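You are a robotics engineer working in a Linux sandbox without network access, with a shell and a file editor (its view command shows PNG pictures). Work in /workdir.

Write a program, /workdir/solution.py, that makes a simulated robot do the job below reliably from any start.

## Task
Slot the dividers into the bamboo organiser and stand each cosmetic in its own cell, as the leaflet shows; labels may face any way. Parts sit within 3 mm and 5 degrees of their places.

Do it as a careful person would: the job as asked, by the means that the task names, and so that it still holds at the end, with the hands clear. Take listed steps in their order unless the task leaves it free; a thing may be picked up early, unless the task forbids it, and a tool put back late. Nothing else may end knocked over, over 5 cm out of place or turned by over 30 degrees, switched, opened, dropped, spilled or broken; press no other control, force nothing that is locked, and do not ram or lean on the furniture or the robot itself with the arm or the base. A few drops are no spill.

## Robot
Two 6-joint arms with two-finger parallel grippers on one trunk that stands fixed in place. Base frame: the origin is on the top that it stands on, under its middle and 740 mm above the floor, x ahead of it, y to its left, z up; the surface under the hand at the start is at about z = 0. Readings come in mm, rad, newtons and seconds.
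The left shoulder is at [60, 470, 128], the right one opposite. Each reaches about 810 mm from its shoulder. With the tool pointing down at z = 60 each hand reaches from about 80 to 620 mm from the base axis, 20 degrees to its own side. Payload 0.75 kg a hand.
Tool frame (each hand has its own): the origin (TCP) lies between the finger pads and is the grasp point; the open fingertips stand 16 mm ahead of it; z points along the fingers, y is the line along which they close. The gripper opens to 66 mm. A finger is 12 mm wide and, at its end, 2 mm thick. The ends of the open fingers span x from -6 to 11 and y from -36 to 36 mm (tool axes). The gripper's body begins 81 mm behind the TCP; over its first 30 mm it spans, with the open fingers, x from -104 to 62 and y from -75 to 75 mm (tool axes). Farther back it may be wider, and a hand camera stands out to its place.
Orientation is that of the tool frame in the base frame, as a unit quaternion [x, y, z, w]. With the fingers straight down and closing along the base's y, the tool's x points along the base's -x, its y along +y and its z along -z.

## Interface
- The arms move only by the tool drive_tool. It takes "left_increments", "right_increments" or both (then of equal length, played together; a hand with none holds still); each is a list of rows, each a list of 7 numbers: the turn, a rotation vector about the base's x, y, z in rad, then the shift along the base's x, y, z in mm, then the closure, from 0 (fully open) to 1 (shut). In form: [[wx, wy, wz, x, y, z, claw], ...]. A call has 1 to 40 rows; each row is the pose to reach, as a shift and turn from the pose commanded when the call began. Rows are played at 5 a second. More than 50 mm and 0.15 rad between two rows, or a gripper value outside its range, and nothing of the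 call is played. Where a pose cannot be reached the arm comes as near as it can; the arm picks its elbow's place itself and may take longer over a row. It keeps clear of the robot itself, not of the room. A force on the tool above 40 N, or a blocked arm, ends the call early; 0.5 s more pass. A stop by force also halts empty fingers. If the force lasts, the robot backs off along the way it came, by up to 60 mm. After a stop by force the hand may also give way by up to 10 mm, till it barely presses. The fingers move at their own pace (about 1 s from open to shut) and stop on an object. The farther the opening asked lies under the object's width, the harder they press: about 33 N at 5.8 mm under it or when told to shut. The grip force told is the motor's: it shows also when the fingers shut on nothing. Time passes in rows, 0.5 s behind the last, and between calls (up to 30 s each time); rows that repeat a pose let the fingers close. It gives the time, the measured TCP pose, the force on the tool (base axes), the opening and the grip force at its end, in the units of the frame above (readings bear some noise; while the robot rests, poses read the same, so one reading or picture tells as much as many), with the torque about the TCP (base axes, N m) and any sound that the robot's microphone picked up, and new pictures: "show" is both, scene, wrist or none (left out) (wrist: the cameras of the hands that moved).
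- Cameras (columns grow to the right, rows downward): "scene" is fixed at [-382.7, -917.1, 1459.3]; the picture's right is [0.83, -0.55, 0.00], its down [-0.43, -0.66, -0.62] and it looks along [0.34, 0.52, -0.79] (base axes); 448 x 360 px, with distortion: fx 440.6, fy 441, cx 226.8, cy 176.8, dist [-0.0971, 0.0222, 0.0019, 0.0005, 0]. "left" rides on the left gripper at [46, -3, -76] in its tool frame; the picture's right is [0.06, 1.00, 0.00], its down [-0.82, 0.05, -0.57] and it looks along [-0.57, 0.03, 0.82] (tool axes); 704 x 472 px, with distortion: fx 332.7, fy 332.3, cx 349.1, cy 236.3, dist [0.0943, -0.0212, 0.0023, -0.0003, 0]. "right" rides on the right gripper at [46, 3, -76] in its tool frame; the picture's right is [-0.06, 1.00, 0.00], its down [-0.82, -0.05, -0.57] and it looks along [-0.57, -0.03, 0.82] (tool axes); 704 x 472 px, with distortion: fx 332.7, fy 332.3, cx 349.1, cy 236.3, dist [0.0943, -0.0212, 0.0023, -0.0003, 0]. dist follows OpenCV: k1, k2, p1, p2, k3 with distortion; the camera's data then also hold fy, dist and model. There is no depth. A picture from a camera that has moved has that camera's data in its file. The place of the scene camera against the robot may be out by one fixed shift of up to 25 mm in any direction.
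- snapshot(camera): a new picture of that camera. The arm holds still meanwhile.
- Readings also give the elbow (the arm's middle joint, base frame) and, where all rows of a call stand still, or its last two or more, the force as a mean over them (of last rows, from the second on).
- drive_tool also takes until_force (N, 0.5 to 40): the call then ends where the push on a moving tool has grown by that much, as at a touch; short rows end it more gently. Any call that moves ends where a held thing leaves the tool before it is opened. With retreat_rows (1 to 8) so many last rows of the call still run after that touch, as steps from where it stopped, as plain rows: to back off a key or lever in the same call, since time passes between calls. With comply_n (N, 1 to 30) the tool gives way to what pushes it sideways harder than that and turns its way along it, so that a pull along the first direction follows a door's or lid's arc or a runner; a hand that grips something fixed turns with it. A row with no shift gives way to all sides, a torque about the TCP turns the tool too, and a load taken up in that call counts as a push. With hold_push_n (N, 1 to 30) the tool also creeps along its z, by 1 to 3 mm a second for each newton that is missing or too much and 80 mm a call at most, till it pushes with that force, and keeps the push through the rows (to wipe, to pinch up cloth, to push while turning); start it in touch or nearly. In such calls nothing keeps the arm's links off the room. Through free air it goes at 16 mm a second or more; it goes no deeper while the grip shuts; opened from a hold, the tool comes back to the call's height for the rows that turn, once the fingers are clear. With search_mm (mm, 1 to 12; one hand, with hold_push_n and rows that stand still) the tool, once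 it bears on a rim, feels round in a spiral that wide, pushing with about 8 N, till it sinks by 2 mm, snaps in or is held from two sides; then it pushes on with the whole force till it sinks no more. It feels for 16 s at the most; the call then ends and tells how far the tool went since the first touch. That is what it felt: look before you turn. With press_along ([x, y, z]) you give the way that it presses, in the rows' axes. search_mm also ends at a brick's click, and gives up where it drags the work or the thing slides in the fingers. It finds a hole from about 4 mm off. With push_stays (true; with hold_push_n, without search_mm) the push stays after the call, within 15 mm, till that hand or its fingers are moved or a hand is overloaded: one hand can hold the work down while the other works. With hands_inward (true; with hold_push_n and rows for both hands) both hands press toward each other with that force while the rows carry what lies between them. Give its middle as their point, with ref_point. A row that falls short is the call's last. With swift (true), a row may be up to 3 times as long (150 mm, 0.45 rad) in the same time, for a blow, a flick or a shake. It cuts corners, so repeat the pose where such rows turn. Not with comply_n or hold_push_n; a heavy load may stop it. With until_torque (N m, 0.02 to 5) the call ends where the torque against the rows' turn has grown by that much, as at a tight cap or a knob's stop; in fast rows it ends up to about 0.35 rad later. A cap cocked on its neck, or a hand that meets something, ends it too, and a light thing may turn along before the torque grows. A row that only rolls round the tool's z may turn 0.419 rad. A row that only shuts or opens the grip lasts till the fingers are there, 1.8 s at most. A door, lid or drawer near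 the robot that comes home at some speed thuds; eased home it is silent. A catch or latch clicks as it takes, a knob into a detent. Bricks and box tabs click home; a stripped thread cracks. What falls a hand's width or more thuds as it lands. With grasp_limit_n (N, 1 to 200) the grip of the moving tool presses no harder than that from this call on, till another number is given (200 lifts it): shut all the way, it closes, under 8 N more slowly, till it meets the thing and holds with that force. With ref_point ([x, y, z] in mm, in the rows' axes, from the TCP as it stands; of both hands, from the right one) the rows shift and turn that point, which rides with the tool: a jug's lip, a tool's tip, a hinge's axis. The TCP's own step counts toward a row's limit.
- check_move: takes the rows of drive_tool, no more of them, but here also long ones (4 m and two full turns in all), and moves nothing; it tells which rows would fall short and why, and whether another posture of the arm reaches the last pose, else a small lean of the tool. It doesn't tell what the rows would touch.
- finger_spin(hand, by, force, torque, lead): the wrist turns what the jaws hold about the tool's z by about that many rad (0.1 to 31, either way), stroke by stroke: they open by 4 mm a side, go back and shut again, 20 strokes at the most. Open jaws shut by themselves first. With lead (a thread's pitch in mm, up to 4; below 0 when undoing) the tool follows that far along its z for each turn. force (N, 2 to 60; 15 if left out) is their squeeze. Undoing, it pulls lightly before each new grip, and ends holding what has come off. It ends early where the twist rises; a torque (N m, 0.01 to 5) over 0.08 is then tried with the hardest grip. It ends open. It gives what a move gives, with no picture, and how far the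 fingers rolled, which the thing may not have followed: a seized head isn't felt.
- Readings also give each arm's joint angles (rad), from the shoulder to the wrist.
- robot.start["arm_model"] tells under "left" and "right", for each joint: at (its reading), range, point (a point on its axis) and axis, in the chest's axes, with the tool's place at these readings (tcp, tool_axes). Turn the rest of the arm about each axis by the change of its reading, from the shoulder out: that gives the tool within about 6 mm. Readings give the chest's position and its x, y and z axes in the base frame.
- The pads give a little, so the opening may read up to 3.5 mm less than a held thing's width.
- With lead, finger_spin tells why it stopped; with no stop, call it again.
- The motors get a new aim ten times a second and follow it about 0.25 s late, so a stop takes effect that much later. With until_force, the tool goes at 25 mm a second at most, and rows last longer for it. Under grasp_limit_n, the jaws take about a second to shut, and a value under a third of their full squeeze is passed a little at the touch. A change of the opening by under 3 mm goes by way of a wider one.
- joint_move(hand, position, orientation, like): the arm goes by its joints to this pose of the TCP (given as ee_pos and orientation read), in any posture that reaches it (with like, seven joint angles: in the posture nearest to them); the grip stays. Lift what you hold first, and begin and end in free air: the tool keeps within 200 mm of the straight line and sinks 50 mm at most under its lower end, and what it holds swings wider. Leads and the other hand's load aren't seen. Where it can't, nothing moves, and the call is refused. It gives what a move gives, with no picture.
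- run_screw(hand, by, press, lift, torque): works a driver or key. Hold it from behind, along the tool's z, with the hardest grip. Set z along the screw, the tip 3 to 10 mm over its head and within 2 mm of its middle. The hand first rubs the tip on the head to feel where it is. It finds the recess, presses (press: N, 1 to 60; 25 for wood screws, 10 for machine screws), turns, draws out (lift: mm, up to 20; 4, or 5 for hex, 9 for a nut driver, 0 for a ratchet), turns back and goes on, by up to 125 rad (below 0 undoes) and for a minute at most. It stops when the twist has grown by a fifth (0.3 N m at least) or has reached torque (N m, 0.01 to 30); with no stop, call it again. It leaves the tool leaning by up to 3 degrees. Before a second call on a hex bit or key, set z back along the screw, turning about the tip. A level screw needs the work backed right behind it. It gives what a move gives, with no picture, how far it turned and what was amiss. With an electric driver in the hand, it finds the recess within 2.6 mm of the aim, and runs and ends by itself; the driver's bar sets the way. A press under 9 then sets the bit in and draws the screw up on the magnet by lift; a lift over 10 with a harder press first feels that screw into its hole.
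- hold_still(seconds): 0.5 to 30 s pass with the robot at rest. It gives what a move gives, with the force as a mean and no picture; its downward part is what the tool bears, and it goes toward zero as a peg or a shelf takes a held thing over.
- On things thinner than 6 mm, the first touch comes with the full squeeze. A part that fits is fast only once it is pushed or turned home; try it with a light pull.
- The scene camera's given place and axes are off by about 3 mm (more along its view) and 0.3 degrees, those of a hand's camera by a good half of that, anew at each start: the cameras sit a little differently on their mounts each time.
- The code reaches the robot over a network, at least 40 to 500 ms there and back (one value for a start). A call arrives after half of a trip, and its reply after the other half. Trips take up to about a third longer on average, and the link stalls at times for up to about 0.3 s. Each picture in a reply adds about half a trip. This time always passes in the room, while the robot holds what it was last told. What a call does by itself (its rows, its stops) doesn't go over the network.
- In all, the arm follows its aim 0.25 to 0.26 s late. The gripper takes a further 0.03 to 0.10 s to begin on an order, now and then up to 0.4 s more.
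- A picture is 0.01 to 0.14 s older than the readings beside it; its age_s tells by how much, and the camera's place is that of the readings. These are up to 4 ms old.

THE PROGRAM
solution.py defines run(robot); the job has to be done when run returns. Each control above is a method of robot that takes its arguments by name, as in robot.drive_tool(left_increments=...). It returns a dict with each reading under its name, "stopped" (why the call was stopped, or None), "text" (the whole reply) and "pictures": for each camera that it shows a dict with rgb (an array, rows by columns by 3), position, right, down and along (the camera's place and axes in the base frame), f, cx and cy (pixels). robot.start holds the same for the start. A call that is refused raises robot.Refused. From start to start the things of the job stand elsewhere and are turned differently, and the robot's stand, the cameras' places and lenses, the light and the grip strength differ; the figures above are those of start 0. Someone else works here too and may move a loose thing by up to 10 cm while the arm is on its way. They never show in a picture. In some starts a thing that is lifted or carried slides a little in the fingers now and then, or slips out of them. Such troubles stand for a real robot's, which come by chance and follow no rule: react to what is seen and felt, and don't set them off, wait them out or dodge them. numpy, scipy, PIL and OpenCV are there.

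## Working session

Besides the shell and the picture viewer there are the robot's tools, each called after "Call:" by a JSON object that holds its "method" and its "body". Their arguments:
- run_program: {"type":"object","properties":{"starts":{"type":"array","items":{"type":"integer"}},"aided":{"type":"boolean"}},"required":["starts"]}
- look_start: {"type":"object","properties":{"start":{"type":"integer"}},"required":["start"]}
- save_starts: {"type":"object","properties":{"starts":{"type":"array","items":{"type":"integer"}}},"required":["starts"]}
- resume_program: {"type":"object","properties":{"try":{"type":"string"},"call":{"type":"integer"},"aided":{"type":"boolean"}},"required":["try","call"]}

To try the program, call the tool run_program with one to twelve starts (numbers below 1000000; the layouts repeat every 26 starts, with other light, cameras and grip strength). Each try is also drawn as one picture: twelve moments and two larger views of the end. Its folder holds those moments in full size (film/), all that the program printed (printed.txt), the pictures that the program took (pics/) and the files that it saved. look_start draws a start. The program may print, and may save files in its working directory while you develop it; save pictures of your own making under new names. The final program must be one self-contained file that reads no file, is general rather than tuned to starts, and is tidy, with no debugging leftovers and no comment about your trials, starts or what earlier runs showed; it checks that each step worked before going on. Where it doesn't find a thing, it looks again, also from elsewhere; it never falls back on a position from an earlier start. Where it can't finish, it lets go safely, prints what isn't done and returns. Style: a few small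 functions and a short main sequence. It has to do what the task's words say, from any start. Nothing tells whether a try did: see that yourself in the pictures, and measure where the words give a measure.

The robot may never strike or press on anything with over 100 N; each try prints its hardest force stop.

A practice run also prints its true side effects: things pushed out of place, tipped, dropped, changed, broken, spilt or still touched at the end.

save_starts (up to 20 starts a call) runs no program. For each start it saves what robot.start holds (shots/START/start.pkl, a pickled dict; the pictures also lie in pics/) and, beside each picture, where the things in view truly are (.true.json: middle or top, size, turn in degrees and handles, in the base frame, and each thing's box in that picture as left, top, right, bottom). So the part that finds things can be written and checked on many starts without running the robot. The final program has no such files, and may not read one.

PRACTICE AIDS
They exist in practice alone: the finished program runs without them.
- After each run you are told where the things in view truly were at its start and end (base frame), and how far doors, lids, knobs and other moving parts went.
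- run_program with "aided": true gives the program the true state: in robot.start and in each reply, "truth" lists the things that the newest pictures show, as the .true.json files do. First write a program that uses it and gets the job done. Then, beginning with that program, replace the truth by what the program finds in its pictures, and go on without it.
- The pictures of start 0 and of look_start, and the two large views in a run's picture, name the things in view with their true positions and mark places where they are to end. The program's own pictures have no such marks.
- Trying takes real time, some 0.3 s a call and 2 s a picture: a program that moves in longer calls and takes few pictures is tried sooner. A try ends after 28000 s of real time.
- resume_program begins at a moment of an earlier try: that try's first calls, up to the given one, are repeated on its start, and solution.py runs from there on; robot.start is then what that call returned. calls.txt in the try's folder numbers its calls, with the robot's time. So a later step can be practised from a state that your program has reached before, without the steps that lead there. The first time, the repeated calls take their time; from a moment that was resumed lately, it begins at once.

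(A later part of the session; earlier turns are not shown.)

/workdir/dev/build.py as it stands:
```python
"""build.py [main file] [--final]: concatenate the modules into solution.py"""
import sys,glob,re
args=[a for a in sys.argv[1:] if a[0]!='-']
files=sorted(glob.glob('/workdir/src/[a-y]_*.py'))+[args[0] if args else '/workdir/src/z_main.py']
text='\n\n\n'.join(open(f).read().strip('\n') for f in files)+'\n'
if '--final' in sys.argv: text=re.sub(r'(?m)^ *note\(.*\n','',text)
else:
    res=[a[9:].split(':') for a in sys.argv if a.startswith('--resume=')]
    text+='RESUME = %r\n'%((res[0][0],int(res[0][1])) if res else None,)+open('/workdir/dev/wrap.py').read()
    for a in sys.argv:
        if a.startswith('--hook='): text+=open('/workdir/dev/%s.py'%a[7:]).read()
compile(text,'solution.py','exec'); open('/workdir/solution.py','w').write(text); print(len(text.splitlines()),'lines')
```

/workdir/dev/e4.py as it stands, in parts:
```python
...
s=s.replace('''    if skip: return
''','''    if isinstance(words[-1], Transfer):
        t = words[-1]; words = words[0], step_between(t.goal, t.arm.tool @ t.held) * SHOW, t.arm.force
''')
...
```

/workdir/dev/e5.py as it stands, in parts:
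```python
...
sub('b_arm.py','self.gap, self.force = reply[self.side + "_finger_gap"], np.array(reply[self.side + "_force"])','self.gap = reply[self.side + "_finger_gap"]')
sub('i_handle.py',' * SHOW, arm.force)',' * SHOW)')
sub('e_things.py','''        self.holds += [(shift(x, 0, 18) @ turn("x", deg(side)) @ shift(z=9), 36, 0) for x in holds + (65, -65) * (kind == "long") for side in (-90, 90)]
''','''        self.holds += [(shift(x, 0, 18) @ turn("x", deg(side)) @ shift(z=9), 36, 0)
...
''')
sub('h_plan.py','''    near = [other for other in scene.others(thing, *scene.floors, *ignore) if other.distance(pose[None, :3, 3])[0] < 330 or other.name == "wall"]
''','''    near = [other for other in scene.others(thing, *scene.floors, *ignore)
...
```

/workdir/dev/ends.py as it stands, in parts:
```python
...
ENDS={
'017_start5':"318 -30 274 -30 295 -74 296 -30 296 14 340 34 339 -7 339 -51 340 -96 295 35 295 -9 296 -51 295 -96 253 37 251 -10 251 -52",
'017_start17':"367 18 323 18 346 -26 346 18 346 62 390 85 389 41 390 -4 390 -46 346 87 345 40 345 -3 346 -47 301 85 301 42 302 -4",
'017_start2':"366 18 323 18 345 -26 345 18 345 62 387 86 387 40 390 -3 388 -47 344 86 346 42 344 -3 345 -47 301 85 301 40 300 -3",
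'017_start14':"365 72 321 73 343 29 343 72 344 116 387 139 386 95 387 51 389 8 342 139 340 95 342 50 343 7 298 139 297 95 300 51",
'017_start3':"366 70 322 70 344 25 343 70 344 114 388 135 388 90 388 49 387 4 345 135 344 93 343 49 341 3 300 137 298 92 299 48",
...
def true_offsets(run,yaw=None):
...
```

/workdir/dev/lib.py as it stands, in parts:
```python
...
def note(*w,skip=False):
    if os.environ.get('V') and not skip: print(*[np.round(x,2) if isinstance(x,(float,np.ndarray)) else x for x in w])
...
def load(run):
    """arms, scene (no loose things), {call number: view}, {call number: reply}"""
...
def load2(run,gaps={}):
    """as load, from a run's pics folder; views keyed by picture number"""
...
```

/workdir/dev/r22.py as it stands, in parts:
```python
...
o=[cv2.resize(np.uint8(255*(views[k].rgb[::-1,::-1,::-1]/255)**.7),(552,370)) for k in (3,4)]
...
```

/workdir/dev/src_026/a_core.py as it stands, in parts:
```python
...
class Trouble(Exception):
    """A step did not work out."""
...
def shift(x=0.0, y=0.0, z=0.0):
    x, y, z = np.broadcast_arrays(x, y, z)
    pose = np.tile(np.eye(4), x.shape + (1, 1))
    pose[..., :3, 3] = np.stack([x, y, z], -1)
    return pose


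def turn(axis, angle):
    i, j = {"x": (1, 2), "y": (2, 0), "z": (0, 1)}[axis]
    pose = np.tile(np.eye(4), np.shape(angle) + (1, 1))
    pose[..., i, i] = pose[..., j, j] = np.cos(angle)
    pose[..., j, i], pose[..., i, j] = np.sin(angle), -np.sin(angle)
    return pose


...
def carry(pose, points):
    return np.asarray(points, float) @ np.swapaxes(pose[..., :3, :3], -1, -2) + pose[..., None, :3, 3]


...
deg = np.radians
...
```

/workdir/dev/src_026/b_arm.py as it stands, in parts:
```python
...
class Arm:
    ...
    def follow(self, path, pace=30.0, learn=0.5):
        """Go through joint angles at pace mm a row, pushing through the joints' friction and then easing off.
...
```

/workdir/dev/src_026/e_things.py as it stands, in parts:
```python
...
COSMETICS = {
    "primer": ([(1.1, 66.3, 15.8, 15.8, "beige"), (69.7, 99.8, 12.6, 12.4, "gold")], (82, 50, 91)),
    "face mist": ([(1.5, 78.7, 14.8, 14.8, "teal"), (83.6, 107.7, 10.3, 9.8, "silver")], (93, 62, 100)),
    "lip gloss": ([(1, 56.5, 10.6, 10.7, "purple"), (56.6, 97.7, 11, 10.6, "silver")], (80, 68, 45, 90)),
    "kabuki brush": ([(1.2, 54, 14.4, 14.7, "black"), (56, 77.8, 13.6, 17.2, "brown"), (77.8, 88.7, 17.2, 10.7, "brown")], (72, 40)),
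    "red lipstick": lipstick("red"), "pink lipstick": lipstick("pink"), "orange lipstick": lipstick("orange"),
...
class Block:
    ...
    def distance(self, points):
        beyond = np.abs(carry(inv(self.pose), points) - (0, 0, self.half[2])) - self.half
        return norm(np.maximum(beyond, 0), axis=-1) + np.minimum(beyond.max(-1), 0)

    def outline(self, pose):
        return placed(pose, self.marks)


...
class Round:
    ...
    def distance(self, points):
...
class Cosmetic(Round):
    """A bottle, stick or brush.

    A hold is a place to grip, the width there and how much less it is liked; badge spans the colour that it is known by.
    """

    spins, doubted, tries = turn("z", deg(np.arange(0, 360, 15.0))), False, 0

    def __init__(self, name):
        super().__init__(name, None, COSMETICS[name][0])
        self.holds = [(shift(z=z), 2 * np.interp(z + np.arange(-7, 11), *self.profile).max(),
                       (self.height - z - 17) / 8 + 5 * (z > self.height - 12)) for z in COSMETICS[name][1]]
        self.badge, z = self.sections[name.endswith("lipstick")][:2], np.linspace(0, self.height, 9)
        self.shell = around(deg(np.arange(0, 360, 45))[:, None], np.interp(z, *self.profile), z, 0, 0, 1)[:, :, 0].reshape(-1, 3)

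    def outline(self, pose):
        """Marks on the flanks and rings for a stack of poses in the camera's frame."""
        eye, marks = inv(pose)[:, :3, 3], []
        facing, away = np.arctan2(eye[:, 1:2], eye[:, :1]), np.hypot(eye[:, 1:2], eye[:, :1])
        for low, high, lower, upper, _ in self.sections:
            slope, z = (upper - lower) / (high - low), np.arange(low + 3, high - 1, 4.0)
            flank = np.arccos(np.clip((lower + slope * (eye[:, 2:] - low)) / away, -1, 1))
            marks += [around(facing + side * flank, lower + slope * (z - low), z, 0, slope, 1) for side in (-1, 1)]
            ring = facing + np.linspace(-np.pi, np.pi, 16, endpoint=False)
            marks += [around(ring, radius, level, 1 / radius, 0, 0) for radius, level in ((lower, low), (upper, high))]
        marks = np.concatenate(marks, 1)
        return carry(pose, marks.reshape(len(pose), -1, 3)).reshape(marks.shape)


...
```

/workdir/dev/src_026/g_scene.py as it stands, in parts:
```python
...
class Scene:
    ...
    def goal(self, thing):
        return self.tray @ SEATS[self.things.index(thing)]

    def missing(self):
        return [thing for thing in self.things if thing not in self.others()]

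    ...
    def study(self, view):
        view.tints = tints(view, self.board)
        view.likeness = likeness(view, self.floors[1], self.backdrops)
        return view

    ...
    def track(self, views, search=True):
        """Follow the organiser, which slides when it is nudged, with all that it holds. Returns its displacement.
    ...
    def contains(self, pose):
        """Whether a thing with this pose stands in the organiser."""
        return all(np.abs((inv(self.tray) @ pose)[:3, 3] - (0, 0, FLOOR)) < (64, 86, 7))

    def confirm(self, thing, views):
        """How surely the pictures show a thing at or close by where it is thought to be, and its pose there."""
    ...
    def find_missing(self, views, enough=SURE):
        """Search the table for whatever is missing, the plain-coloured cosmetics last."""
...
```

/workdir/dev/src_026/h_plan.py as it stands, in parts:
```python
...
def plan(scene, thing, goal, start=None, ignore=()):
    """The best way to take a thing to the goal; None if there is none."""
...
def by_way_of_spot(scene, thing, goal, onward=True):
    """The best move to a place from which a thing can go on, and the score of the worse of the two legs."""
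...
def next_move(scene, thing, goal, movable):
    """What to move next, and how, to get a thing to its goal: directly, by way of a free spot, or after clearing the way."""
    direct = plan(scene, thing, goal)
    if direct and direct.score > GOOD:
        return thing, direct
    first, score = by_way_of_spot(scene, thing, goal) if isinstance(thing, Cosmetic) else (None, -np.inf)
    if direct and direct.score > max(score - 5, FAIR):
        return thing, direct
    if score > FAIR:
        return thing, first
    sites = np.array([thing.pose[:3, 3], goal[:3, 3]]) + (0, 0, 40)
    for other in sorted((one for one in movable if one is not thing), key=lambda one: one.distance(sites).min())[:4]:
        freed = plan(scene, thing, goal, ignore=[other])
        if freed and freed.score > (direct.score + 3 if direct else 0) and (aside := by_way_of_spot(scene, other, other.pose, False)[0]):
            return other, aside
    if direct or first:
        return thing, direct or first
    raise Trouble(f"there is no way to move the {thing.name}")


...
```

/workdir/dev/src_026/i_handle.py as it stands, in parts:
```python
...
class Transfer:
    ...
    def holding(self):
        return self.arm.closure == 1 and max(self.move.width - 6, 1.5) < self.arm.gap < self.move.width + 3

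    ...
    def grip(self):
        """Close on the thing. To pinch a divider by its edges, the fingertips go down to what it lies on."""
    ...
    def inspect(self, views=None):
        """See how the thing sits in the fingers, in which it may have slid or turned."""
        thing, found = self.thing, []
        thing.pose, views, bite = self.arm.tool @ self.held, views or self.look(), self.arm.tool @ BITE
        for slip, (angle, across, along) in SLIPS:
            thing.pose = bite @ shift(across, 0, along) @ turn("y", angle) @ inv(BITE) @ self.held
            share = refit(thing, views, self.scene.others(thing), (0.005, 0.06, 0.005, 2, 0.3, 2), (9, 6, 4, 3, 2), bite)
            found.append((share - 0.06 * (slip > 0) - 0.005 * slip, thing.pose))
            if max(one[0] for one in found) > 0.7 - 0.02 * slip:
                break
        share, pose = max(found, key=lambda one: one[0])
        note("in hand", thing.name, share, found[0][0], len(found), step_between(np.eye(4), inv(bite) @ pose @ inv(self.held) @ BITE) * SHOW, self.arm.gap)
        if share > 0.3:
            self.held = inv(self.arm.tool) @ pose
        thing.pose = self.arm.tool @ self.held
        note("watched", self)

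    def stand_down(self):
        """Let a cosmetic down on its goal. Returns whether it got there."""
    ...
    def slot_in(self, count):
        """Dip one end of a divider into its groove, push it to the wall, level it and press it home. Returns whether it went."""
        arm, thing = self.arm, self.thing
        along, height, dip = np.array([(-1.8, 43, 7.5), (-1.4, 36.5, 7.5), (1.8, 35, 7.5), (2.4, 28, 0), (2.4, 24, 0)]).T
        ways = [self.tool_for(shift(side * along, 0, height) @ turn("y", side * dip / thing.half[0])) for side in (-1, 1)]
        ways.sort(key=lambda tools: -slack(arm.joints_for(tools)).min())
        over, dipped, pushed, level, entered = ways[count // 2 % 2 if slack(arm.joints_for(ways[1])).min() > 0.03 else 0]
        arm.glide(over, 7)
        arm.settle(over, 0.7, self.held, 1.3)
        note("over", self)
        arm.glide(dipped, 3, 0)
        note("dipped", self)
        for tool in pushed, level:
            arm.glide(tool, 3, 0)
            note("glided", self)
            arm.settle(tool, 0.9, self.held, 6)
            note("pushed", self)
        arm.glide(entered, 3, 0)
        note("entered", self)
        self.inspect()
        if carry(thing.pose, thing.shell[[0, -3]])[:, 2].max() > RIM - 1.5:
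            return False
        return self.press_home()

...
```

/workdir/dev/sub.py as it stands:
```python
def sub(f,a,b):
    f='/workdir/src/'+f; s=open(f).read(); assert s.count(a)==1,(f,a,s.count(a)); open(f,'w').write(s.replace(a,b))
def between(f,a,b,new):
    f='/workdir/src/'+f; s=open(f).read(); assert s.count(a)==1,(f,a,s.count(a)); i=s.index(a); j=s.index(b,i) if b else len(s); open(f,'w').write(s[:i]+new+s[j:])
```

```bash
cd /workdir/runs; for r in 022_* 023_* 024_* 025_*; do awk -v r=$r '/MOVE/{m=$3" "$4} /BLOCKED/{print r, $1, m}' $r/notes.txt; done; echo; cat 02[345]_*/notes.txt | grep "in hand" | python -c "
import sys,re,collections,numpy as np
D=collections.defaultdict(list)
for l in sys.stdin:
    m=re.match(r'\[\d+\] in hand (.*?) \[(.*?)\] (\S+) (\d+) \[(.*?)\]',l)
    D[m[1]].append((np.mean([float(x) for x in m[2].split()]),int(m[4]),*map(float,m[5].split())))
for k,v in D.items():
    v=np.array(v); print('%-20s'%k,len(v),'share',np.round(np.percentile(v[:,0],[0,5,50,95]),2),'fits',np.percentile(v[:,1],[50,90]),'angle',np.round(np.percentile(v[:,3],[0,5,95,100]),1),'along',np.round(np.percentile(v[:,7],[0,5,95,100]),1))
"; cat 02[345]_*/notes.txt | grep "PLACED" | python -c "
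import sys,re,collections,numpy as np
D=collections.defaultdict(list)
for l in sys.stdin:
    m=re.match(r'\[\d+\] PLACED (.*?) (True|False) \[(.*?)\]',l)
    D[m[1]].append(np.hypot(*[float(x) for x in m[3].split()][3:5]))
for k,v in D.items(): print('%-20s'%k,len(v),np.round(np.percentile(v,[50,75,90,100]),1),(np.array(v)>2).mean().round(2))
"
```

```text
022_start15 [125] short divider
022_start15 [141] short divider
022_start15 [682] green nail
022_start53 [115] short divider
022_start60 [96] long divider
022_start60 [206] short divider
023_start130 [60] long divider
023_start132 [63] long divider
023_start132 [74] long divider
023_start140 [161] short divider
023_start140 [186] short divider
023_start140 [205] short divider
023_start140 [228] short divider
023_start140 [243] short divider
023_start140 [266] short divider
023_start140 [289] short divider
023_start140 [307] short divider
023_start140 [396] short divider
023_start140 [458] short divider
023_start144 [58] long divider
023_start144 [186] short divider
024_start102 [95] long divider
024_start102 [109] long divider
024_start102 [125] long divider
024_start102 [283] short divider
024_start102 [299] short divider
024_start102 [315] short divider
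024_start102 [339] short divider
024_start102 [354] short divider
024_start102 [376] short divider
024_start102 [396] short divider
024_start102 [415] short divider
024_start140 [136] short divider
024_start140 [159] short divider
024_start147 [124] short divider
024_start8 [99] long divider
024_start8 [177] long divider
025_start200 [231] short divider
025_start200 [248] short divider
025_start202 [198] short divider
025_start202 [223] short divider
025_start204 [61] long divider
025_start204 [77] long divider
025_start204 [91] long divider
025_start206 [385] kabuki brush
025_start206 [393] kabuki brush
025_start210 [62] long divider
025_start210 [144] short divider

long divider         147 share [0.43 0.58 0.68 0.77] fits [ 7. 76.] angle [-12.2  -4.3   2.8  12.4] along [-2.2 -0.9  4.7 19.2]
short divider        243 share [0.41 0.5  0.6  0.71] fits [ 76. 105.] angle [-15.4  -1.8   1.1  10. ] along [-5.5 -2.1  2.   9.2]
primer               34 share [0.56 0.59 0.67 0.78] fits [14.5 76. ] angle [-2.9 -1.3  1.   5. ] along [-1.  -0.5  4.5 17.3]
face mist            38 share [0.56 0.64 0.71 0.8 ] fits [ 1.5 28.7] angle [-0.9 -0.7  1.1  2.8] along [-1.1 -0.9  1.9 16. ]
lip gloss            31 share [0.62 0.62 0.67 0.75] fits [ 7. 35.] angle [-0.8 -0.3  1.2  1.4] along [-1.3 -0.9  0.8  1. ]
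kabuki brush         40 share [0.39 0.42 0.5  0.58] fits [105. 105.] angle [-17.1  -0.7   3.5   7.6] along [-5.4 -2.5  0.6  1.6]
red lipstick         39 share [0.54 0.62 0.69 0.78] fits [ 7. 60.] angle [-2.5 -0.9  1.8 19.7] along [-2.3 -1.8  1.3  7.2]
pink lipstick        42 share [0.55 0.61 0.7  0.78] fits [ 2. 56.] angle [-13.2  -2.4   2.8   4.6] along [-2.3 -1.3  2.5  3.2]
orange lipstick      39 share [0.56 0.57 0.66 0.73] fits [35. 92.] angle [-0.8 -0.4  1.   1.2] along [-1.6 -1.4  0.1  0.6]
blush stick          43 share [0.66 0.67 0.72 0.77] fits [ 1.  16.2] angle [-0.8 -0.5  0.5  2.5] along [-3.  -0.8  0.4  0.7]
blue nail varnish    48 share [0.3  0.63 0.69 0.77] fits [ 2.  41.3] angle [-2.3 -0.9  2.2  2.9] along [-1.2 -0.9  1.9  6.8]
green nail varnish   36 share [0.6  0.61 0.67 0.73] fits [ 7.  45.5] angle [-1.1 -0.9  2.6  3.8] along [-1.  -0.6  1.7  2.4]
yellow nail varnish  43 share [0.6  0.63 0.69 0.78] fits [ 7. 35.] angle [-2.4 -1.2  0.9  2. ] along [-1.  -0.6  2.6  3.5]
long divider         60 [0.4 0.7 0.8 1.1] 0.0
short divider        93 [0.3 0.5 0.7 0.9] 0.0
primer               34 [0.9 1.5 2.1 3.4] 0.12
face mist            38 [1.1 1.5 2.1 2.3] 0.16
lip gloss            31 [0.9 1.1 1.6 2.4] 0.06
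kabuki brush         38 [ 1.4  1.8  2.4 20.9] 0.16
red lipstick         39 [1.2 1.6 2.7 4.8] 0.21
pink lipstick        42 [ 1.2  1.8  2.5 13.1] 0.19
orange lipstick      39 [1.1 1.7 2.2 3.3] 0.18
blush stick          43 [1.1 2.2 2.5 3.2] 0.28
blue nail varnish    47 [1.4 2.1 2.8 3.6] 0.34
green nail varnish   36 [1.  1.5 2.1 4.1] 0.14
yellow nail varnish  43 [1.2 2.1 2.7 6.8] 0.28
```

```bash
cd /workdir/dev; export OMP_NUM_THREADS=1 OPENBLAS_NUM_THREADS=1
cat > r33.py <<'E'
from lib import *
for run in ['025_start%d'%n for n in (200,201,202,203,204,206,207,208,209)]:
    arms,S,V,R=load(run); S.find_missing(S.first); b=S.things[8]
    for th in S.things[:8]: th.pose=S.goal(th)
    out=[]
    for z in (72,49,46,43,40):
        b.holds=[(shift(z=z),34.2,0)]
        m=plan(S,b,S.goal(b)); out.append('%d: %s'%(z,m and '%.1f %s %d'%(m.score,m.arm.side[0],round(np.degrees(np.arctan2(m.grip[0,2],-m.grip[2,2]))))))
    print(run,b.pose[:3,3],' | '.join(out),flush=True)
E
python r33.py
```

```text
025_start200 [ 255.51 -193.07    8.  ] 72: 42.9 r 0 | 49: 34.9 r 0 | 46: 30.5 r 0 | 43: 21.3 r 20 | 40: None
025_start201 [114.35  73.04   0.  ] 72: 39.4 l -10 | 49: 31.1 l -10 | 46: 26.2 r -10 | 43: 16.5 r 20 | 40: None
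025_start202 [412.33 -59.61   8.  ] 72: 39.5 r 10 | 49: 30.6 r 10 | 46: 25.8 r -10 | 43: 17.0 r 20 | 40: None
025_start203 [ 396.17 -242.75    8.  ] 72: 41.0 r 10 | 49: 33.2 r 0 | 46: 28.7 r 0 | 43: 21.0 r 20 | 40: None
025_start204 [ 289.91 -336.01   -0.  ] 72: 39.3 r 10 | 49: 30.7 r 10 | 46: 26.4 r -10 | 43: 15.7 r 20 | 40: None
025_start206 [471.26 -97.52   8.  ] 72: 40.8 r 10 | 49: 33.5 r 0 | 46: 29.1 r 0 | 43: 21.2 r 20 | 40: None
025_start207 [152.02  80.8    0.  ] 72: 40.8 l 10 | 49: 33.4 l 0 | 46: 29.0 l 0 | 43: 20.7 r 20 | 40: None
025_start208 [115.94 -39.84  -0.  ] 72: 42.6 r 0 | 49: 33.8 r 0 | 46: 29.3 r 0 | 43: 20.7 r 20 | 40: None
025_start209 [493.82  37.56   8.  ] 72: 36.2 l -20 | 49: 24.6 r 30 | 46: 21.3 r 30 | 43: None | 40: None
```

```bash
cd /workdir/dev; export OMP_NUM_THREADS=1 OPENBLAS_NUM_THREADS=1
cat > ends026.txt <<E
211 368 68 324 68 346 111 345 67 346 24 391 135 390 92 390 46 388 1 348 134 346 92 346 47 345 2 302 136 302 91 301 47
212 270 74 315 74 293 117 293 29 293 73 336 140 336 97 337 54 336 8 292 141 292 96 292 53 293 10 248 142 249 96 250 51
213 267 -29 311 -29 289 15 289 -73 289 -29 332 37 333 -6 333 -49 334 -94 289 38 291 -5 288 -49 289 -93 244 37 244 -6 245 -49
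214 270 76 314 76 293 120 291 75 291 31 336 140 337 97 335 55 334 9 293 142 291 97 290 53 290 12 250 142 248 100 246 55
215 267 71 310 70 290 114 288 70 287 26 334 136 333 91 333 49 330 5 290 136 287 93 287 48 285 5 245 138 244 93 243 49
216 273 -32 317 -33 296 11 295 -32 293 -76 339 32 339 -11 337 -55 338 -98 297 32 294 -10 294 -54 293 -98 251 33 251 -10 250 -53
217 363 19 319 20 341 63 342 19 341 -25 387 85 385 42 385 -3 385 -48 343 85 339 41 340 -2 339 -46 300 85 296 42 296 -2
218 276 70 320 70 298 115 298 70 298 27 342 136 342 92 341 48 341 4 298 136 297 91 297 47 298 4 254 136 254 91 253 49
219 361 23 317 24 340 67 339 24 338 -21 385 87 384 45 382 1 381 -43 341 90 339 46 339 1 338 -42 298 91 295 45 295 2
220 313 19 269 20 291 63 290 20 290 -25 335 84 335 40 334 -3 334 -47 291 84 290 42 290 -2 290 -45 247 87 246 43 246 0
221 368 19 324 19 347 63 347 19 346 -25 390 85 390 42 389 -3 390 -47 347 86 347 41 345 -4 346 -47 304 85 302 41 302 -1
222 369 72 325 72 347 28 347 72 348 116 391 138 391 95 391 51 391 7 348 138 347 95 346 51 347 6 303 139 304 94 303 50
E
cat > r34.py <<'E'
from lib import *
import ends
E={l.split()[0]:l.split(' ',1)[1] for l in open('ends026.txt')}
for n in sys.argv[1:]:
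    arms,S,V=load2('026_start'+n)
    views=[S.study(v) for v in list(V.values())[-16:]]
    for _ in range(2): S.track(views)
    for t in S.things: t.pose=S.goal(t)
    S.loose=S.things[5:]; S.fixtures+=S.things[:5]
    for _ in range(2):
        S.track(views)
        for t in S.loose: S.follow(t,views,.5)
    m=np.array([(inv(S.goal(t))@t.pose)[:2,3] for t in S.loose])
    dv=np.array([(inv(S.goal(t))@S.confirm(t,views)[1])[1,3] for t in S.things[:5]])
    ends.ENDS[n]=E[n]; o,c,y=ends.true_offsets(n,np.arctan2(S.tray[1,0],S.tray[0,0]))
    print(n,'measured worst %.1f'%np.hypot(*m.T).max(),'mean',m.mean(0),'true worst %.1f'%np.hypot(*o.T).max(),'mean',o.mean(0),'resid sd',(m-o).std(0),'dividers',dv,'tray',S.tray[:2,3]-c,flush=True)
    pickle.dump((m,o),open('/workdir/v/mo%s.pkl'%n,'wb'))
E
python r34.py 211 212 213 214 215 216 > a.txt & python r34.py 217 218 219 220 221 222 > b.txt; wait; cat a.txt b.txt
```

```text
211 measured worst 1.8 mean [0.42 0.18] true worst 2.5 mean [0.09 1.23] resid sd [0.44 0.26] dividers [-0.15 -0.08 -0.93 -1.51 -1.22] tray [2.05 2.09]
212 measured worst 1.8 mean [0.12 0.08] true worst 3.5 mean [-0.21  1.26] resid sd [0.39 0.38] dividers [-0.08  0.07 -1.27 -1.24 -1.3 ] tray [5.89 3.43]
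213 measured worst 2.0 mean [-0.26  0.66] true worst 3.0 mean [-0.03  1.24] resid sd [0.43 0.33] dividers [ 0.2   0.13 -0.65 -0.8  -1.11] tray [0.26 2.3 ]
214 measured worst 2.1 mean [-0.55  0.1 ] true worst 2.5 mean [-0.45  0.46] resid sd [0.34 0.35] dividers [ 0.02 -0.05  0.4   0.46  0.34] tray [-0.44  2.91]
215 measured worst 1.9 mean [-0.71 -0.31] true worst 2.5 mean [-0.59  0.49] resid sd [0.37 0.4 ] dividers [ 0.04 -0.01 -1.31 -1.34 -1.19] tray [0.77 2.11]
216 measured worst 2.0 mean [-0.09 -0.29] true worst 1.9 mean [-0.45 -0.08] resid sd [0.22 0.34] dividers [-0.19 -0.45 -0.41 -0.12 -1.14] tray [ 0.08 -0.54]
217 measured worst 2.0 mean [ 0.24 -0.37] true worst 2.7 mean [-0.33  0.24] resid sd [0.54 0.59] dividers [-0.34 -0.31 -0.47 -0.54 -0.98] tray [-0.52 -4.28]
218 measured worst 1.2 mean [ 0.18 -0.02] true worst 1.8 mean [-0.49 -0.56] resid sd [0.32 0.37] dividers [-0.15 -0.06  0.6   0.22  0.86] tray [-0.29 -1.81]
219 measured worst 1.5 mean [-0.01  0.33] true worst 1.8 mean [0.19 0.09] resid sd [0.37 0.34] dividers [ 0.33  0.3  -0.42  0.28 -1.14] tray [ 5.18 -2.03]
220 measured worst 1.6 mean [-0.65 -0.13] true worst 2.1 mean [-0.32  0.37] resid sd [0.31 0.33] dividers [ 0.09  0.13 -1.07 -0.4  -1.23] tray [-2.13 -0.8 ]
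221 measured worst 1.9 mean [ 0.21 -0.48] true worst 1.8 mean [-0.24  0.29] resid sd [0.38 0.4 ] dividers [-0.11 -0.41 -0.27 -0.35 -1.26] tray [1.13 1.99]
222 measured worst 1.6 mean [0.41 0.79] true worst 1.7 mean [-0.07  0.52] resid sd [0.49 0.4 ] dividers [-0.1   0.    0.6   0.83  0.59] tray [-4.6   4.41]
```

```bash
cd /workdir/dev; export OMP_NUM_THREADS=1 OPENBLAS_NUM_THREADS=1
cat > e6.py <<'E'
from sub import *
sub('e_things.py','(77.8, 88.7, 17.2, 10.7, "brown")], (72, 40)),','(77.8, 88.7, 17.2, 10.7, "brown")], (49, 40, 72)),')
between('e_things.py','        self.holds = [(shift(z=z), 2 * np.interp','        self.badge, z','''        self.holds = [self.hold(z) for z in COSMETICS[name][1]]
''')
sub('e_things.py','''    def outline(self, pose):
        """Marks on the flanks''','''    def hold(self, z):
        """A place to grip, the width that the fingers have to pass, and how much less the place is liked. A bulge swivels."""
        radii = np.interp(np.arange(z - 7, self.height), *self.profile)
        return shift(z=z), 2 * radii.max(), (self.height - z - 17) / 8 + 5 * (z > self.height - 12) + 16 * (np.ptp(radii[:18]) > 2)

    def outline(self, pose):
        """Marks on the flanks''')
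between('e_things.py','    """A bottle, stick or brush.','''
    spins, doubted, tries = turn("z", deg(np''','''    """A bottle, stick or brush; badge spans the colour that it is known by."""
''')
sub('i_handle.py','max(self.move.width - 6, 1.5)','max(self.move.width - 8, 1.5)')
sub('i_handle.py','"""See how the thing sits in the fingers, in which it may have slid or turned."""','"""See how the thing sits in the fingers, in which it may have slid or turned. Returns whether the pictures tell."""')
sub('i_handle.py','        if share > 0.3:\n','        if share > 0.35:\n')
sub('i_handle.py','''        note("watched", self)
''','''        note("watched", self)
        return share > 0.35
''')
sub('i_handle.py','''            self.inspect()
            if self.slot_in(count)''','''            if not self.inspect() and count:
                raise Trouble(f"the {thing.name} has been pushed askew in the fingers")
            if self.slot_in(count)''')
between('h_plan.py','        if freed and freed.score','    if direct or first:','''        helps = freed and freed.score > (direct.score + 3 if direct else 0)
        crowds = not (direct or first) and other.distance(carry(thing.pose, thing.shell)).min() < 40
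        if (helps or crowds) and (aside := by_way_of_spot(scene, other, other.pose, False)[0]):
            return other, aside
''')
E
python e6.py; cat > r35.py <<'E'
from lib import *
import time
for n in COSMETICS: print(n,[(h[0][2,3],round(h[1],1),round(h[2],1)) for h in Cosmetic(n).holds])
arms,S,V=load2('026_start216')
S.find_missing(S.first)
views=[S.study(V[n]) for n in V if 400<=n<=433]; print(len(views))
S.track(views)
for th in S.things[:8]: th.pose=S.goal(th)
S.loose=S.things[5:]; S.fixtures+=S.things[:5]
S.loose=[t for t in S.loose if S.follow(t,views,.5 if S.contains(t.pose) else .8)]
print([t.name for t in S.missing()]); S.find_missing(views)
for t in S.loose: print(t.name,t.pose[:3,3],t.pose[:3,2])
b=S.things[8]
for k in range(4):
    t0=time.time(); movable=[t for t in S.loose if not S.contains(t.pose)]
    th,m=next_move(S,b,S.goal(b),movable); print(th.name,m.score,m.arm.side,m.goal[:3,3],m.goal[:3,2],m.grip[:3,3],time.time()-t0); th.pose=m.goal
    if S.contains(b.pose): break
E
python r35.py
```

```text
primer [(np.float64(82.0), np.float64(25.1), np.float64(0.1)), (np.float64(50.0), np.float64(31.6), np.float64(4.1)), (np.float64(91.0), np.float64(25.0), np.float64(4.0))]
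face mist [(np.float64(93.0), np.float64(20.5), np.float64(-0.3)), (np.float64(62.0), np.float64(29.6), np.float64(3.6)), (np.float64(100.0), np.float64(20.2), np.float64(3.8))]
lip gloss [(np.float64(80.0), np.float64(21.7), np.float64(0.1)), (np.float64(68.0), np.float64(21.9), np.float64(1.6)), (np.float64(45.0), np.float64(22.0), np.float64(4.5)), (np.float64(90.0), np.float64(21.5), np.float64(3.8))]
kabuki brush [(np.float64(49.0), np.float64(34.2), np.float64(2.8)), (np.float64(40.0), np.float64(34.2), np.float64(4.0)), (np.float64(72.0), np.float64(34.2), np.float64(16.0))]
red lipstick [(np.float64(58.0), np.float64(21.6), np.float64(0.1)), (np.float64(48.0), np.float64(21.6), np.float64(1.3)), (np.float64(38.0), np.float64(21.6), np.float64(2.6))]
pink lipstick [(np.float64(58.0), np.float64(21.6), np.float64(0.1)), (np.float64(48.0), np.float64(21.6), np.float64(1.3)), (np.float64(38.0), np.float64(21.6), np.float64(2.6))]
orange lipstick [(np.float64(58.0), np.float64(21.6), np.float64(0.1)), (np.float64(48.0), np.float64(21.6), np.float64(1.3)), (np.float64(38.0), np.float64(21.6), np.float64(2.6))]
blush stick [(np.float64(52.0), np.float64(28.8), np.float64(0.1)), (np.float64(43.0), np.float64(28.8), np.float64(1.2)), (np.float64(35.0), np.float64(28.8), np.float64(2.2))]
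blue nail varnish [(np.float64(56.0), np.float64(17.5), np.float64(0.1)), (np.float64(49.0), np.float64(18.0), np.float64(0.9)), (np.float64(16.0), np.float64(28.6), np.float64(5.1))]
green nail varnish [(np.float64(56.0), np.float64(17.5), np.float64(0.1)), (np.float64(49.0), np.float64(18.0), np.float64(0.9)), (np.float64(16.0), np.float64(28.6), np.float64(5.1))]
yellow nail varnish [(np.float64(56.0), np.float64(17.5), np.float64(0.1)), (np.float64(49.0), np.float64(18.0), np.float64(0.9)), (np.float64(16.0), np.float64(28.6), np.float64(5.1))]
16
['kabuki brush', 'pink lipstick']
primer [339.26  31.48  16.  ] [-0. -0.  1.]
face mist [339.64 -11.58  16.  ] [-0. -0.  1.]
lip gloss [337.7  -55.58  16.  ] [-0. -0.  1.]
red lipstick [ 243.59 -153.94    8.  ] [0. 0. 1.]
orange lipstick [ 146.79 -179.66   -0.  ] [0. 0. 1.]
blush stick [406.73 -53.88   8.  ] [-0. -0.  1.]
blue nail varnish [ 405.83 -319.02    8.  ] [-0.  0.  1.]
green nail varnish [ 87.28 -28.97  -0.  ] [0. 0. 1.]
yellow nail varnish [ 124.44 -108.46   -0.  ] [ 0. -0.  1.]
pink lipstick [ 359.33 -188.67   20.24] [ 0.26 -0.97 -0.01]
kabuki brush [ 313.6  -199.83   22.9 ] [0.78 0.63 0.03]
pink lipstick 41.7717812660607 right [ 252.2 -290.    18.8] [1. 0. 0.] [-10.   0.  61.] 13.396629333496094
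kabuki brush 35.88565336714682 right [ 275.65 -200.     25.2 ] [1. 0. 0.] [-10.   0.  43.] 36.27579736709595
kabuki brush 27.862838702086968 right [ 320. -200.    8.] [0. 0. 1.] [ 9.59  0.   53.13] 10.115854024887085
kabuki brush 31.83189767112968 right [337.7  -99.57  16.  ] [-0. -0.  1.] [ 3.  0. 59.] 2.0744752883911133
```

```bash
cd /workdir/dev; python build.py
```

```text
1683 lines
```

Call:
{"method": "run_program", "body": {"starts": [216,200,209,210]}}

```text
start 216: the program ran to its end; ended at 1219 s after 543 calls; force stops 0; side effects: none; picture: runs/028_start216/film.png
truly, at the start (base frame, mm): long divider middle [203.0, 213.0, 26.0], turned -90.0 degrees; long divider middle [257.0, 213.0, 26.0], turned -90.0 degrees; short divider middle [311.0, 213.0, 26.0], turned -90.0 degrees; short divider middle [365.0, 213.0, 26.0], turned -90.0 degrees; short divider middle [419.0, 213.0, 26.0], turned -90.0 degrees; primer bottle middle [335.0, -394.0, 58.0], turned -162.0 degrees; face mist middle [433.0, 95.0, 62.0], turned 92.0 degrees; lip gloss middle [347.0, -347.0, 57.0], turned -90.0 degrees; red lipstick middle [243.0, -153.0, 46.0], turned 9.0 degrees; pink lipstick middle [350.0, -177.0, 46.0], turned 179.0 degrees; orange lipstick middle [146.0, -179.0, 38.0], turned 92.0 degrees; blush stick middle [406.0, -53.0, 43.0], turned -176.0 degrees; blue nail varnish middle [405.0, -318.0, 45.0], turned -94.0 degrees; green nail varnish middle [87.0, -28.0, 37.0], turned 75.0 degrees; yellow nail varnish middle [124.0, -108.0, 37.0], turned -128.0 degrees; pink t-shirt middle [384.0, -556.0, 41.0], its own corners (two of the hem, then the upper outer ends) [[465.0, -560.0, 6.0], [379.0, -579.0, 6.0], [363.0, -474.0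, 15.0], [442.0, -615.0, 10.0]], the middle of its top edge [289.0, -503.0, 6.0], 16% lying open
truly, at the end (base frame, mm): long divider middle [275.0, -33.0, 34.0], turned 89.0 degrees; long divider middle [319.0, -33.0, 34.0], turned -91.0 degrees; short divider middle [298.0, 10.0, 34.0], turned -1.0 degrees; short divider middle [297.0, -32.0, 34.0], turned -1.0 degrees; short divider middle [296.0, -77.0, 34.0], turned -1.0 degrees; primer bottle middle [341.0, 31.0, 66.0], turned -178.0 degrees; face mist middle [341.0, -11.0, 70.0], turned 49.0 degrees; lip gloss middle [339.0, -55.0, 65.0], turned -46.0 degrees; kabuki brush middle [340.0, -99.0, 62.0], turned -142.0 degrees; red lipstick middle [298.0, 35.0, 54.0], turned 133.0 degrees; pink lipstick middle [297.0, -11.0, 54.0], turned -167.0 degrees; orange lipstick middle [295.0, -55.0, 54.0], turned 91.0 degrees; blush stick middle [295.0, -98.0, 51.0], turned 107.0 degrees; blue nail varnish middle [253.0, 34.0, 53.0], turned 70.0 degrees; green nail varnish middle [254.0, -11.0, 53.0], turned -59.0 degrees; yellow nail varnish middle [252.0, -55.0, 53.0], turned -128.0 degrees
Done.
calls 543 pics 127 cpu 118 real 2271

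start 200: the program ran to its end; ended at 1922 s after 699 calls; force stops 0; side effects: og mist on the floor; picture: runs/028_start200/film.png
truly, at the start (base frame, mm): long divider middle [253.0, 213.0, 26.0], turned -90.0 degrees; long divider middle [307.0, 213.0, 26.0], turned -90.0 degrees; short divider middle [361.0, 213.0, 26.0], turned -90.0 degrees; short divider middle [415.0, 213.0, 26.0], turned -90.0 degrees; short divider middle [469.0, 213.0, 26.0], turned -90.0 degrees; primer bottle middle [246.0, -279.0, 58.0], turned 0.0 degrees; face mist middle [150.0, -32.0, 54.0], turned -128.0 degrees; lip gloss middle [397.0, -347.0, 57.0], turned -90.0 degrees; kabuki brush middle [258.0, -193.0, 54.0], turned 152.0 degrees; red lipstick middle [146.0, -253.0, 38.0], turned 80.0 degrees; pink lipstick middle [527.0, -345.0, 38.0], turned -112.0 degrees; orange lipstick middle [360.0, -222.0, 46.0], turned -105.0 degrees; blush stick middle [406.0, -249.0, 43.0], turned -13.0 degrees; blue nail varnish middle [343.0, -362.0, 45.0], turned 136.0 degrees; green nail varnish middle [446.0, -191.0, 45.0], turned -29.0 degrees; yellow nail varnish middle [241.0, -419.0, 37.0], turned -45.0 degrees
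truly, at the end (base frame, mm): long divider middle [361.0, -28.0, 34.0], turned -90.0 degrees; long divider middle [317.0, -29.0, 34.0], turned 91.0 degrees; short divider middle [339.0, 15.0, 34.0], turned 1.0 degrees; short divider middle [339.0, -29.0, 34.0], turned 0.0 degrees; short divider middle [340.0, -73.0, 34.0], turned 1.0 degrees; primer bottle middle [384.0, 38.0, 66.0], turned 0.0 degrees; lip gloss middle [383.0, -48.0, 65.0], turned 60.0 degrees; kabuki brush middle [384.0, -92.0, 62.0], turned -177.0 degrees; red lipstick middle [338.0, 39.0, 54.0], turned -108.0 degrees; pink lipstick middle [340.0, -5.0, 54.0], turned 114.0 degrees; orange lipstick middle [341.0, -50.0, 54.0], turned -73.0 degrees; blush stick middle [340.0, -93.0, 51.0], turned 151.0 degrees; blue nail varnish middle [294.0, 38.0, 53.0], turned 122.0 degrees; green nail varnish middle [295.0, -5.0, 53.0], turned -44.0 degrees; yellow nail varnish middle [297.0, -50.0, 53.0], turned 112.0 degrees; pink t-shirt middle [434.0, -556.0, 41.0], its own corners (two of the hem, then the upper outer ends) [[515.0, -560.0, 6.0], [429.0, -579.0, 6.0], [413.0, -474.0, 15.0], [492.0, -615.0, 10.0]], the middle of its top edge [339.0, -503.0, 6.0], 16% lying open
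Trouble: the right arm stopped short (stopped in row 19 (right hand): the held thing left the tool; the commanded pose is now the measured one)
Not done: face mist.
calls 699 pics 192 cpu 685 real 3776

start 209: the program ran to its end; ended at 1532 s after 569 calls; force stops 0; side effects: none; picture: runs/028_start209/film.png
truly, at the start (base frame, mm): long divider middle [253.0, 263.0, 26.0], turned -90.0 degrees; long divider middle [307.0, 263.0, 26.0], turned -90.0 degrees; short divider middle [361.0, 263.0, 26.0], turned -90.0 degrees; short divider middle [415.0, 263.0, 26.0], turned -90.0 degrees; short divider middle [469.0, 263.0, 26.0], turned -90.0 degrees; primer bottle middle [152.0, -273.0, 50.0], turned -135.0 degrees; face mist middle [226.0, -32.0, 62.0], turned -153.0 degrees; lip gloss middle [397.0, -297.0, 57.0], turned -90.0 degrees; kabuki brush middle [498.0, 35.0, 54.0], turned -153.0 degrees; red lipstick middle [509.0, -296.0, 46.0], turned 127.0 degrees; pink lipstick middle [283.0, -387.0, 11.0], turned 179.0 degrees; orange lipstick middle [464.0, -119.0, 46.0], turned -99.0 degrees; blush stick middle [478.0, -45.0, 43.0], turned -177.0 degrees; blue nail varnish middle [224.0, -94.0, 45.0], turned 77.0 degrees; yellow nail varnish middle [163.0, -211.0, 37.0], turned -141.0 degrees; pink t-shirt middle [434.0, -506.0, 41.0], its own corners (two of the hem, then the upper outer ends) [[515.0, -510.0, 6.0], [429.0, -529.0, 6.0], [413.0, -424.0, 15.0], [492.0, -565.0, 10.0]], the middle of its top edge [339.0, -453.0, 6.0], 16% lying open
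truly, at the end (base frame, mm): long divider middle [369.0, 20.0, 34.0], turned 90.0 degrees; long divider middle [324.0, 21.0, 34.0], turned 89.0 degrees; short divider middle [347.0, 64.0, 34.0], turned -1.0 degrees; short divider middle [347.0, 20.0, 34.0], turned -1.0 degrees; short divider middle [346.0, -23.0, 34.0], turned -1.0 degrees; primer bottle middle [390.0, 87.0, 66.0], turned -105.0 degrees; face mist middle [391.0, 44.0, 70.0], turned -161.0 degrees; lip gloss middle [390.0, -1.0, 65.0], turned -75.0 degrees; kabuki brush middle [390.0, -45.0, 62.0], turned -115.0 degrees; red lipstick middle [347.0, 87.0, 54.0], turned 111.0 degrees; pink lipstick middle [347.0, 44.0, 54.0], turned -15.0 degrees; orange lipstick middle [345.0, -1.0, 54.0], turned -99.0 degrees; blush stick middle [344.0, -44.0, 51.0], turned 137.0 degrees; blue nail varnish middle [303.0, 88.0, 53.0], turned 91.0 degrees; green nail varnish middle [302.0, 43.0, 53.0], turned 58.0 degrees; yellow nail varnish middle [303.0, 0.0, 53.0], turned -144.0 degrees
Done.
calls 569 pics 137 cpu 137 real 2809

start 210: the program ran to its end; ended at 1326 s after 536 calls; force stops 0; side effects: none; picture: runs/028_start210/film.png
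truly, at the start (base frame, mm): long divider middle [253.0, 263.0, 26.0], turned -90.0 degrees; long divider middle [307.0, 263.0, 26.0], turned -90.0 degrees; short divider middle [361.0, 263.0, 26.0], turned -90.0 degrees; short divider middle [415.0, 263.0, 26.0], turned -90.0 degrees; short divider middle [469.0, 263.0, 26.0], turned -90.0 degrees; primer bottle middle [481.0, -141.0, 58.0], turned 111.0 degrees; face mist middle [458.0, 34.0, 62.0], turned -39.0 degrees; lip gloss middle [397.0, -297.0, 57.0], turned -90.0 degrees; kabuki brush middle [446.0, -379.0, 40.0], turned 51.0 degrees; red lipstick middle [190.0, 104.0, 38.0], turned -163.0 degrees; pink lipstick middle [301.0, -234.0, 46.0], turned 45.0 degrees; orange lipstick middle [457.0, -78.0, 46.0], turned -179.0 degrees; blush stick middle [168.0, -113.0, 35.0], turned -57.0 degrees; blue nail varnish middle [347.0, -112.0, 45.0], turned -114.0 degrees; green nail varnish middle [234.0, -392.0, 37.0], turned -47.0 degrees; yellow nail varnish middle [359.0, -258.0, 45.0], turned -88.0 degrees
truly, at the end (base frame, mm): long divider middle [366.0, 24.0, 34.0], turned 90.0 degrees; long divider middle [322.0, 24.0, 34.0], turned -90.0 degrees; short divider middle [344.0, 68.0, 34.0], turned 0.0 degrees; short divider middle [344.0, 24.0, 34.0], turned 0.0 degrees; short divider middle [344.0, -20.0, 34.0], turned 0.0 degrees; primer bottle middle [389.0, 91.0, 66.0], turned 126.0 degrees; face mist middle [388.0, 46.0, 70.0], turned -69.0 degrees; lip gloss middle [389.0, 3.0, 65.0], turned -75.0 degrees; kabuki brush middle [388.0, -42.0, 62.0], turned -166.0 degrees; red lipstick middle [343.0, 91.0, 54.0], turned 47.0 degrees; pink lipstick middle [343.0, 45.0, 54.0], turned 15.0 degrees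; orange lipstick middle [345.0, 1.0, 54.0], turned -180.0 degrees; blush stick middle [342.0, -42.0, 51.0], turned -69.0 degrees; blue nail varnish middle [298.0, 89.0, 53.0], turned -99.0 degrees; green nail varnish middle [300.0, 45.0, 53.0], turned 133.0 degrees; yellow nail varnish middle [301.0, 1.0, 53.0], turned -89.0 degrees
Done.
calls 536 pics 136 cpu 138 real 2457
```

```bash
cd /workdir/runs; grep -n -B14 -A8 "TROUBLE" 028_start200/notes.txt | cut -c1-220; for r in 028_*; do echo "== $r"; awk '/MOVE/{on=($0~/kabuki/)} on&&/MOVE|gripped|in hand|BLOCKED|PLACED|TROUBLE/' $r/notes.txt | cut -c1-170 | sed 's/kabuki brush//; s/  */ /g'; done
```

```text
153-[268] in hand primer 0.74 0.74 1 [-0.04 -0.56  0.01  0.48  0.05 -0.75] 24.80
154-[268] watched [ 0.44 -0.26  0.12 -2.23 -1.03 56.71] [-4.5 -7.5 -3.5]
155-[269] down [ 0.25 -0.05  0.19 -1.    1.79 44.32] [4.2 9.2 2. ]
156-[271] down [-0.48  0.65 -0.08 -2.91 -2.25 20.42] [ 1.8  2.8 -2.4]
157-[273] down [ 0.11 -0.24 -0.    0.83  0.46  5.4 ] [-3.7 -5.3 -2.3]
158-[275] settled [-0.1  -0.07 -0.01  0.57 -0.1   2.62] [ 1.9  3.5 -1.9]
159-[279] confirm primer 1.27 1.27 [-0.    0.    0.    0.65 -0.72 -0.  ]
160-[279] PLACED primer [-0.    0.    0.    0.65 -0.72 -0.  ]
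161-[279] MOVE face mist [('right', 20)] 39.85 [147.64 -31.46  -0.  ] [381.32  -5.21  16.  ] [ 0. 10. 10.]
162-[279] route 14 0 [200.97 126.2  240.  ] [390. 370. 280.]
163-[280] route 22 0 [373.77  26.12 240.  ] [202.92 -26.18 240.  ]
164-[283] confirm face mist 1.11 1.11 [ 0.   -0.    0.    0.52 -0.39  0.  ]
165-[288] gripped face mist 19.70 20.50 [-0.26  0.12 -0.11  1.17 -0.05 -0.2 ]
166-[289] route 22 0 [148.7  -32.72 240.  ] [356.53 -48.14 240.  ]
167:[290] TROUBLE the right arm stopped short (stopped in row 19 (right hand): the held thing left the tool; the commanded pose is now the measured one)
168-[292] route 22 0 [263.68 -34.09 288.18] [ 390. -370.  280.]
169-[330] confirm lip gloss 1.06 1.06 [ 0.   -0.   -0.   -0.34  0.33 -0.  ]
170-[330] confirm red lipstick 1.44 1.44 [-0.   -0.   -0.    0.65 -4.03 -0.  ]
171-[330] confirm pink lipstick 1.61 1.61 [-0.   -0.   -0.    0.04  0.16 -0.  ]
172-[330] confirm orange lipstick 1.64 1.64 [-0.    0.   -0.   -0.45  0.14  0.  ]
173-[330] confirm blue nail varnish 1.31 1.31 [-0.   -0.    0.   -0.2   0.03 -0.  ]
174-[330] confirm green nail varnish 1.50 1.50 [-0.   -0.   -0.   -0.29  0.12  0.  ]
175-[330] confirm yellow nail varnish 1.33 1.33 [-0.   -0.   -0.    0.01  0.17 -0.  ]
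== 028_start200
[380] MOVE [('right', 34)] 31.81 [ 255.14 -193.02 8. ] [381.55 -93.67 16. ] [0. 0. 0.]
[387] gripped 28.60 34.16 [-0.16 0.51 -0.1 -0.26 0.33 -1.49]
[392] in hand 0.38 0.38 105 [ 0.09 1.07 -0. 0.48 -0.23 0.41] 28.60
[403] PLACED [ 0. 0. 0. -0.39 1.01 0. ]
== 028_start209
[317] MOVE [('left', 34)] 35.33 [493.89 37.58 8. ] [180. 0. 0.] [ 0. 20. 20.]
[326] gripped 28.40 34.16 [-0.2 -0.22 -0.04 0.95 -0.37 3.44]
[331] in hand 0.46 0.46 105 [-0.05 0.47 0.02 -0.86 0.15 0.75] 28.40
[340] PLACED [-0. -0. 0. -0.91 -0.08 -0. ]
[340] MOVE [('right', 34)] 30.77 [179.52 0.31 0. ] [386.37 -43.02 16. ] [0. 0. 0.]
[347] gripped 28.40 34.16 [-0.01 0.19 -0.24 -0.52 0.53 0.32]
[352] in hand 0.34 0.34 105 [ 0.13 0.86 -0. -1.05 -0.08 0.46] 28.40
[361] PLACED [ 0. 0. 0. 0.03 -0.04 0. ]
== 028_start210
[294] MOVE [('right', 34)] 25.78 [ 448.31 -348.58 11.22] [ 200. -220. 0.] [49.71 11.14 60. ]
[300] gripped 28.50 34.16 [-0.81 0.16 -0.12 -0.1 -0.17 2.42]
[305] in hand 0.53 0.53 105 [-0.14 0.91 0.25 -1.54 0.06 0.78] 28.50
[313] PLACED [-0. -0. -0.02 -0.66 -2.17 -0. ]
[313] MOVE [('right', 34)] 30.72 [ 200.13 -221.02 0. ] [393.4 -44.12 16. ] [0. 0. 0.]
[319] gripped 28.50 34.16 [-0.02 0.04 0.17 0.2 -0.28 0.51]
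[324] in hand 0.34 0.34 105 [ 0.16 1.29 -0. -1.2 0.01 1.2 ] 28.50
[332] PLACED [ 0. 0. 0. -0.15 0.37 -0. ]
== 028_start216
[337] MOVE [('right', 34)] 29.37 [ 151.43 -370.41 -0. ] [ 339.8 -100.71 16. ] [ 0. 10. 10.]
[343] gripped 28.60 34.16 [-0.02 -0.08 0.07 -0.19 -0.86 -0.02]
[348] in hand 0.42 0.42 105 [ 0.03 -0.31 0. 0.1 0.2 -1.55] 28.60
[358] PLACED [ 0. 0. -0. 0.73 -0.22 0. ]
```

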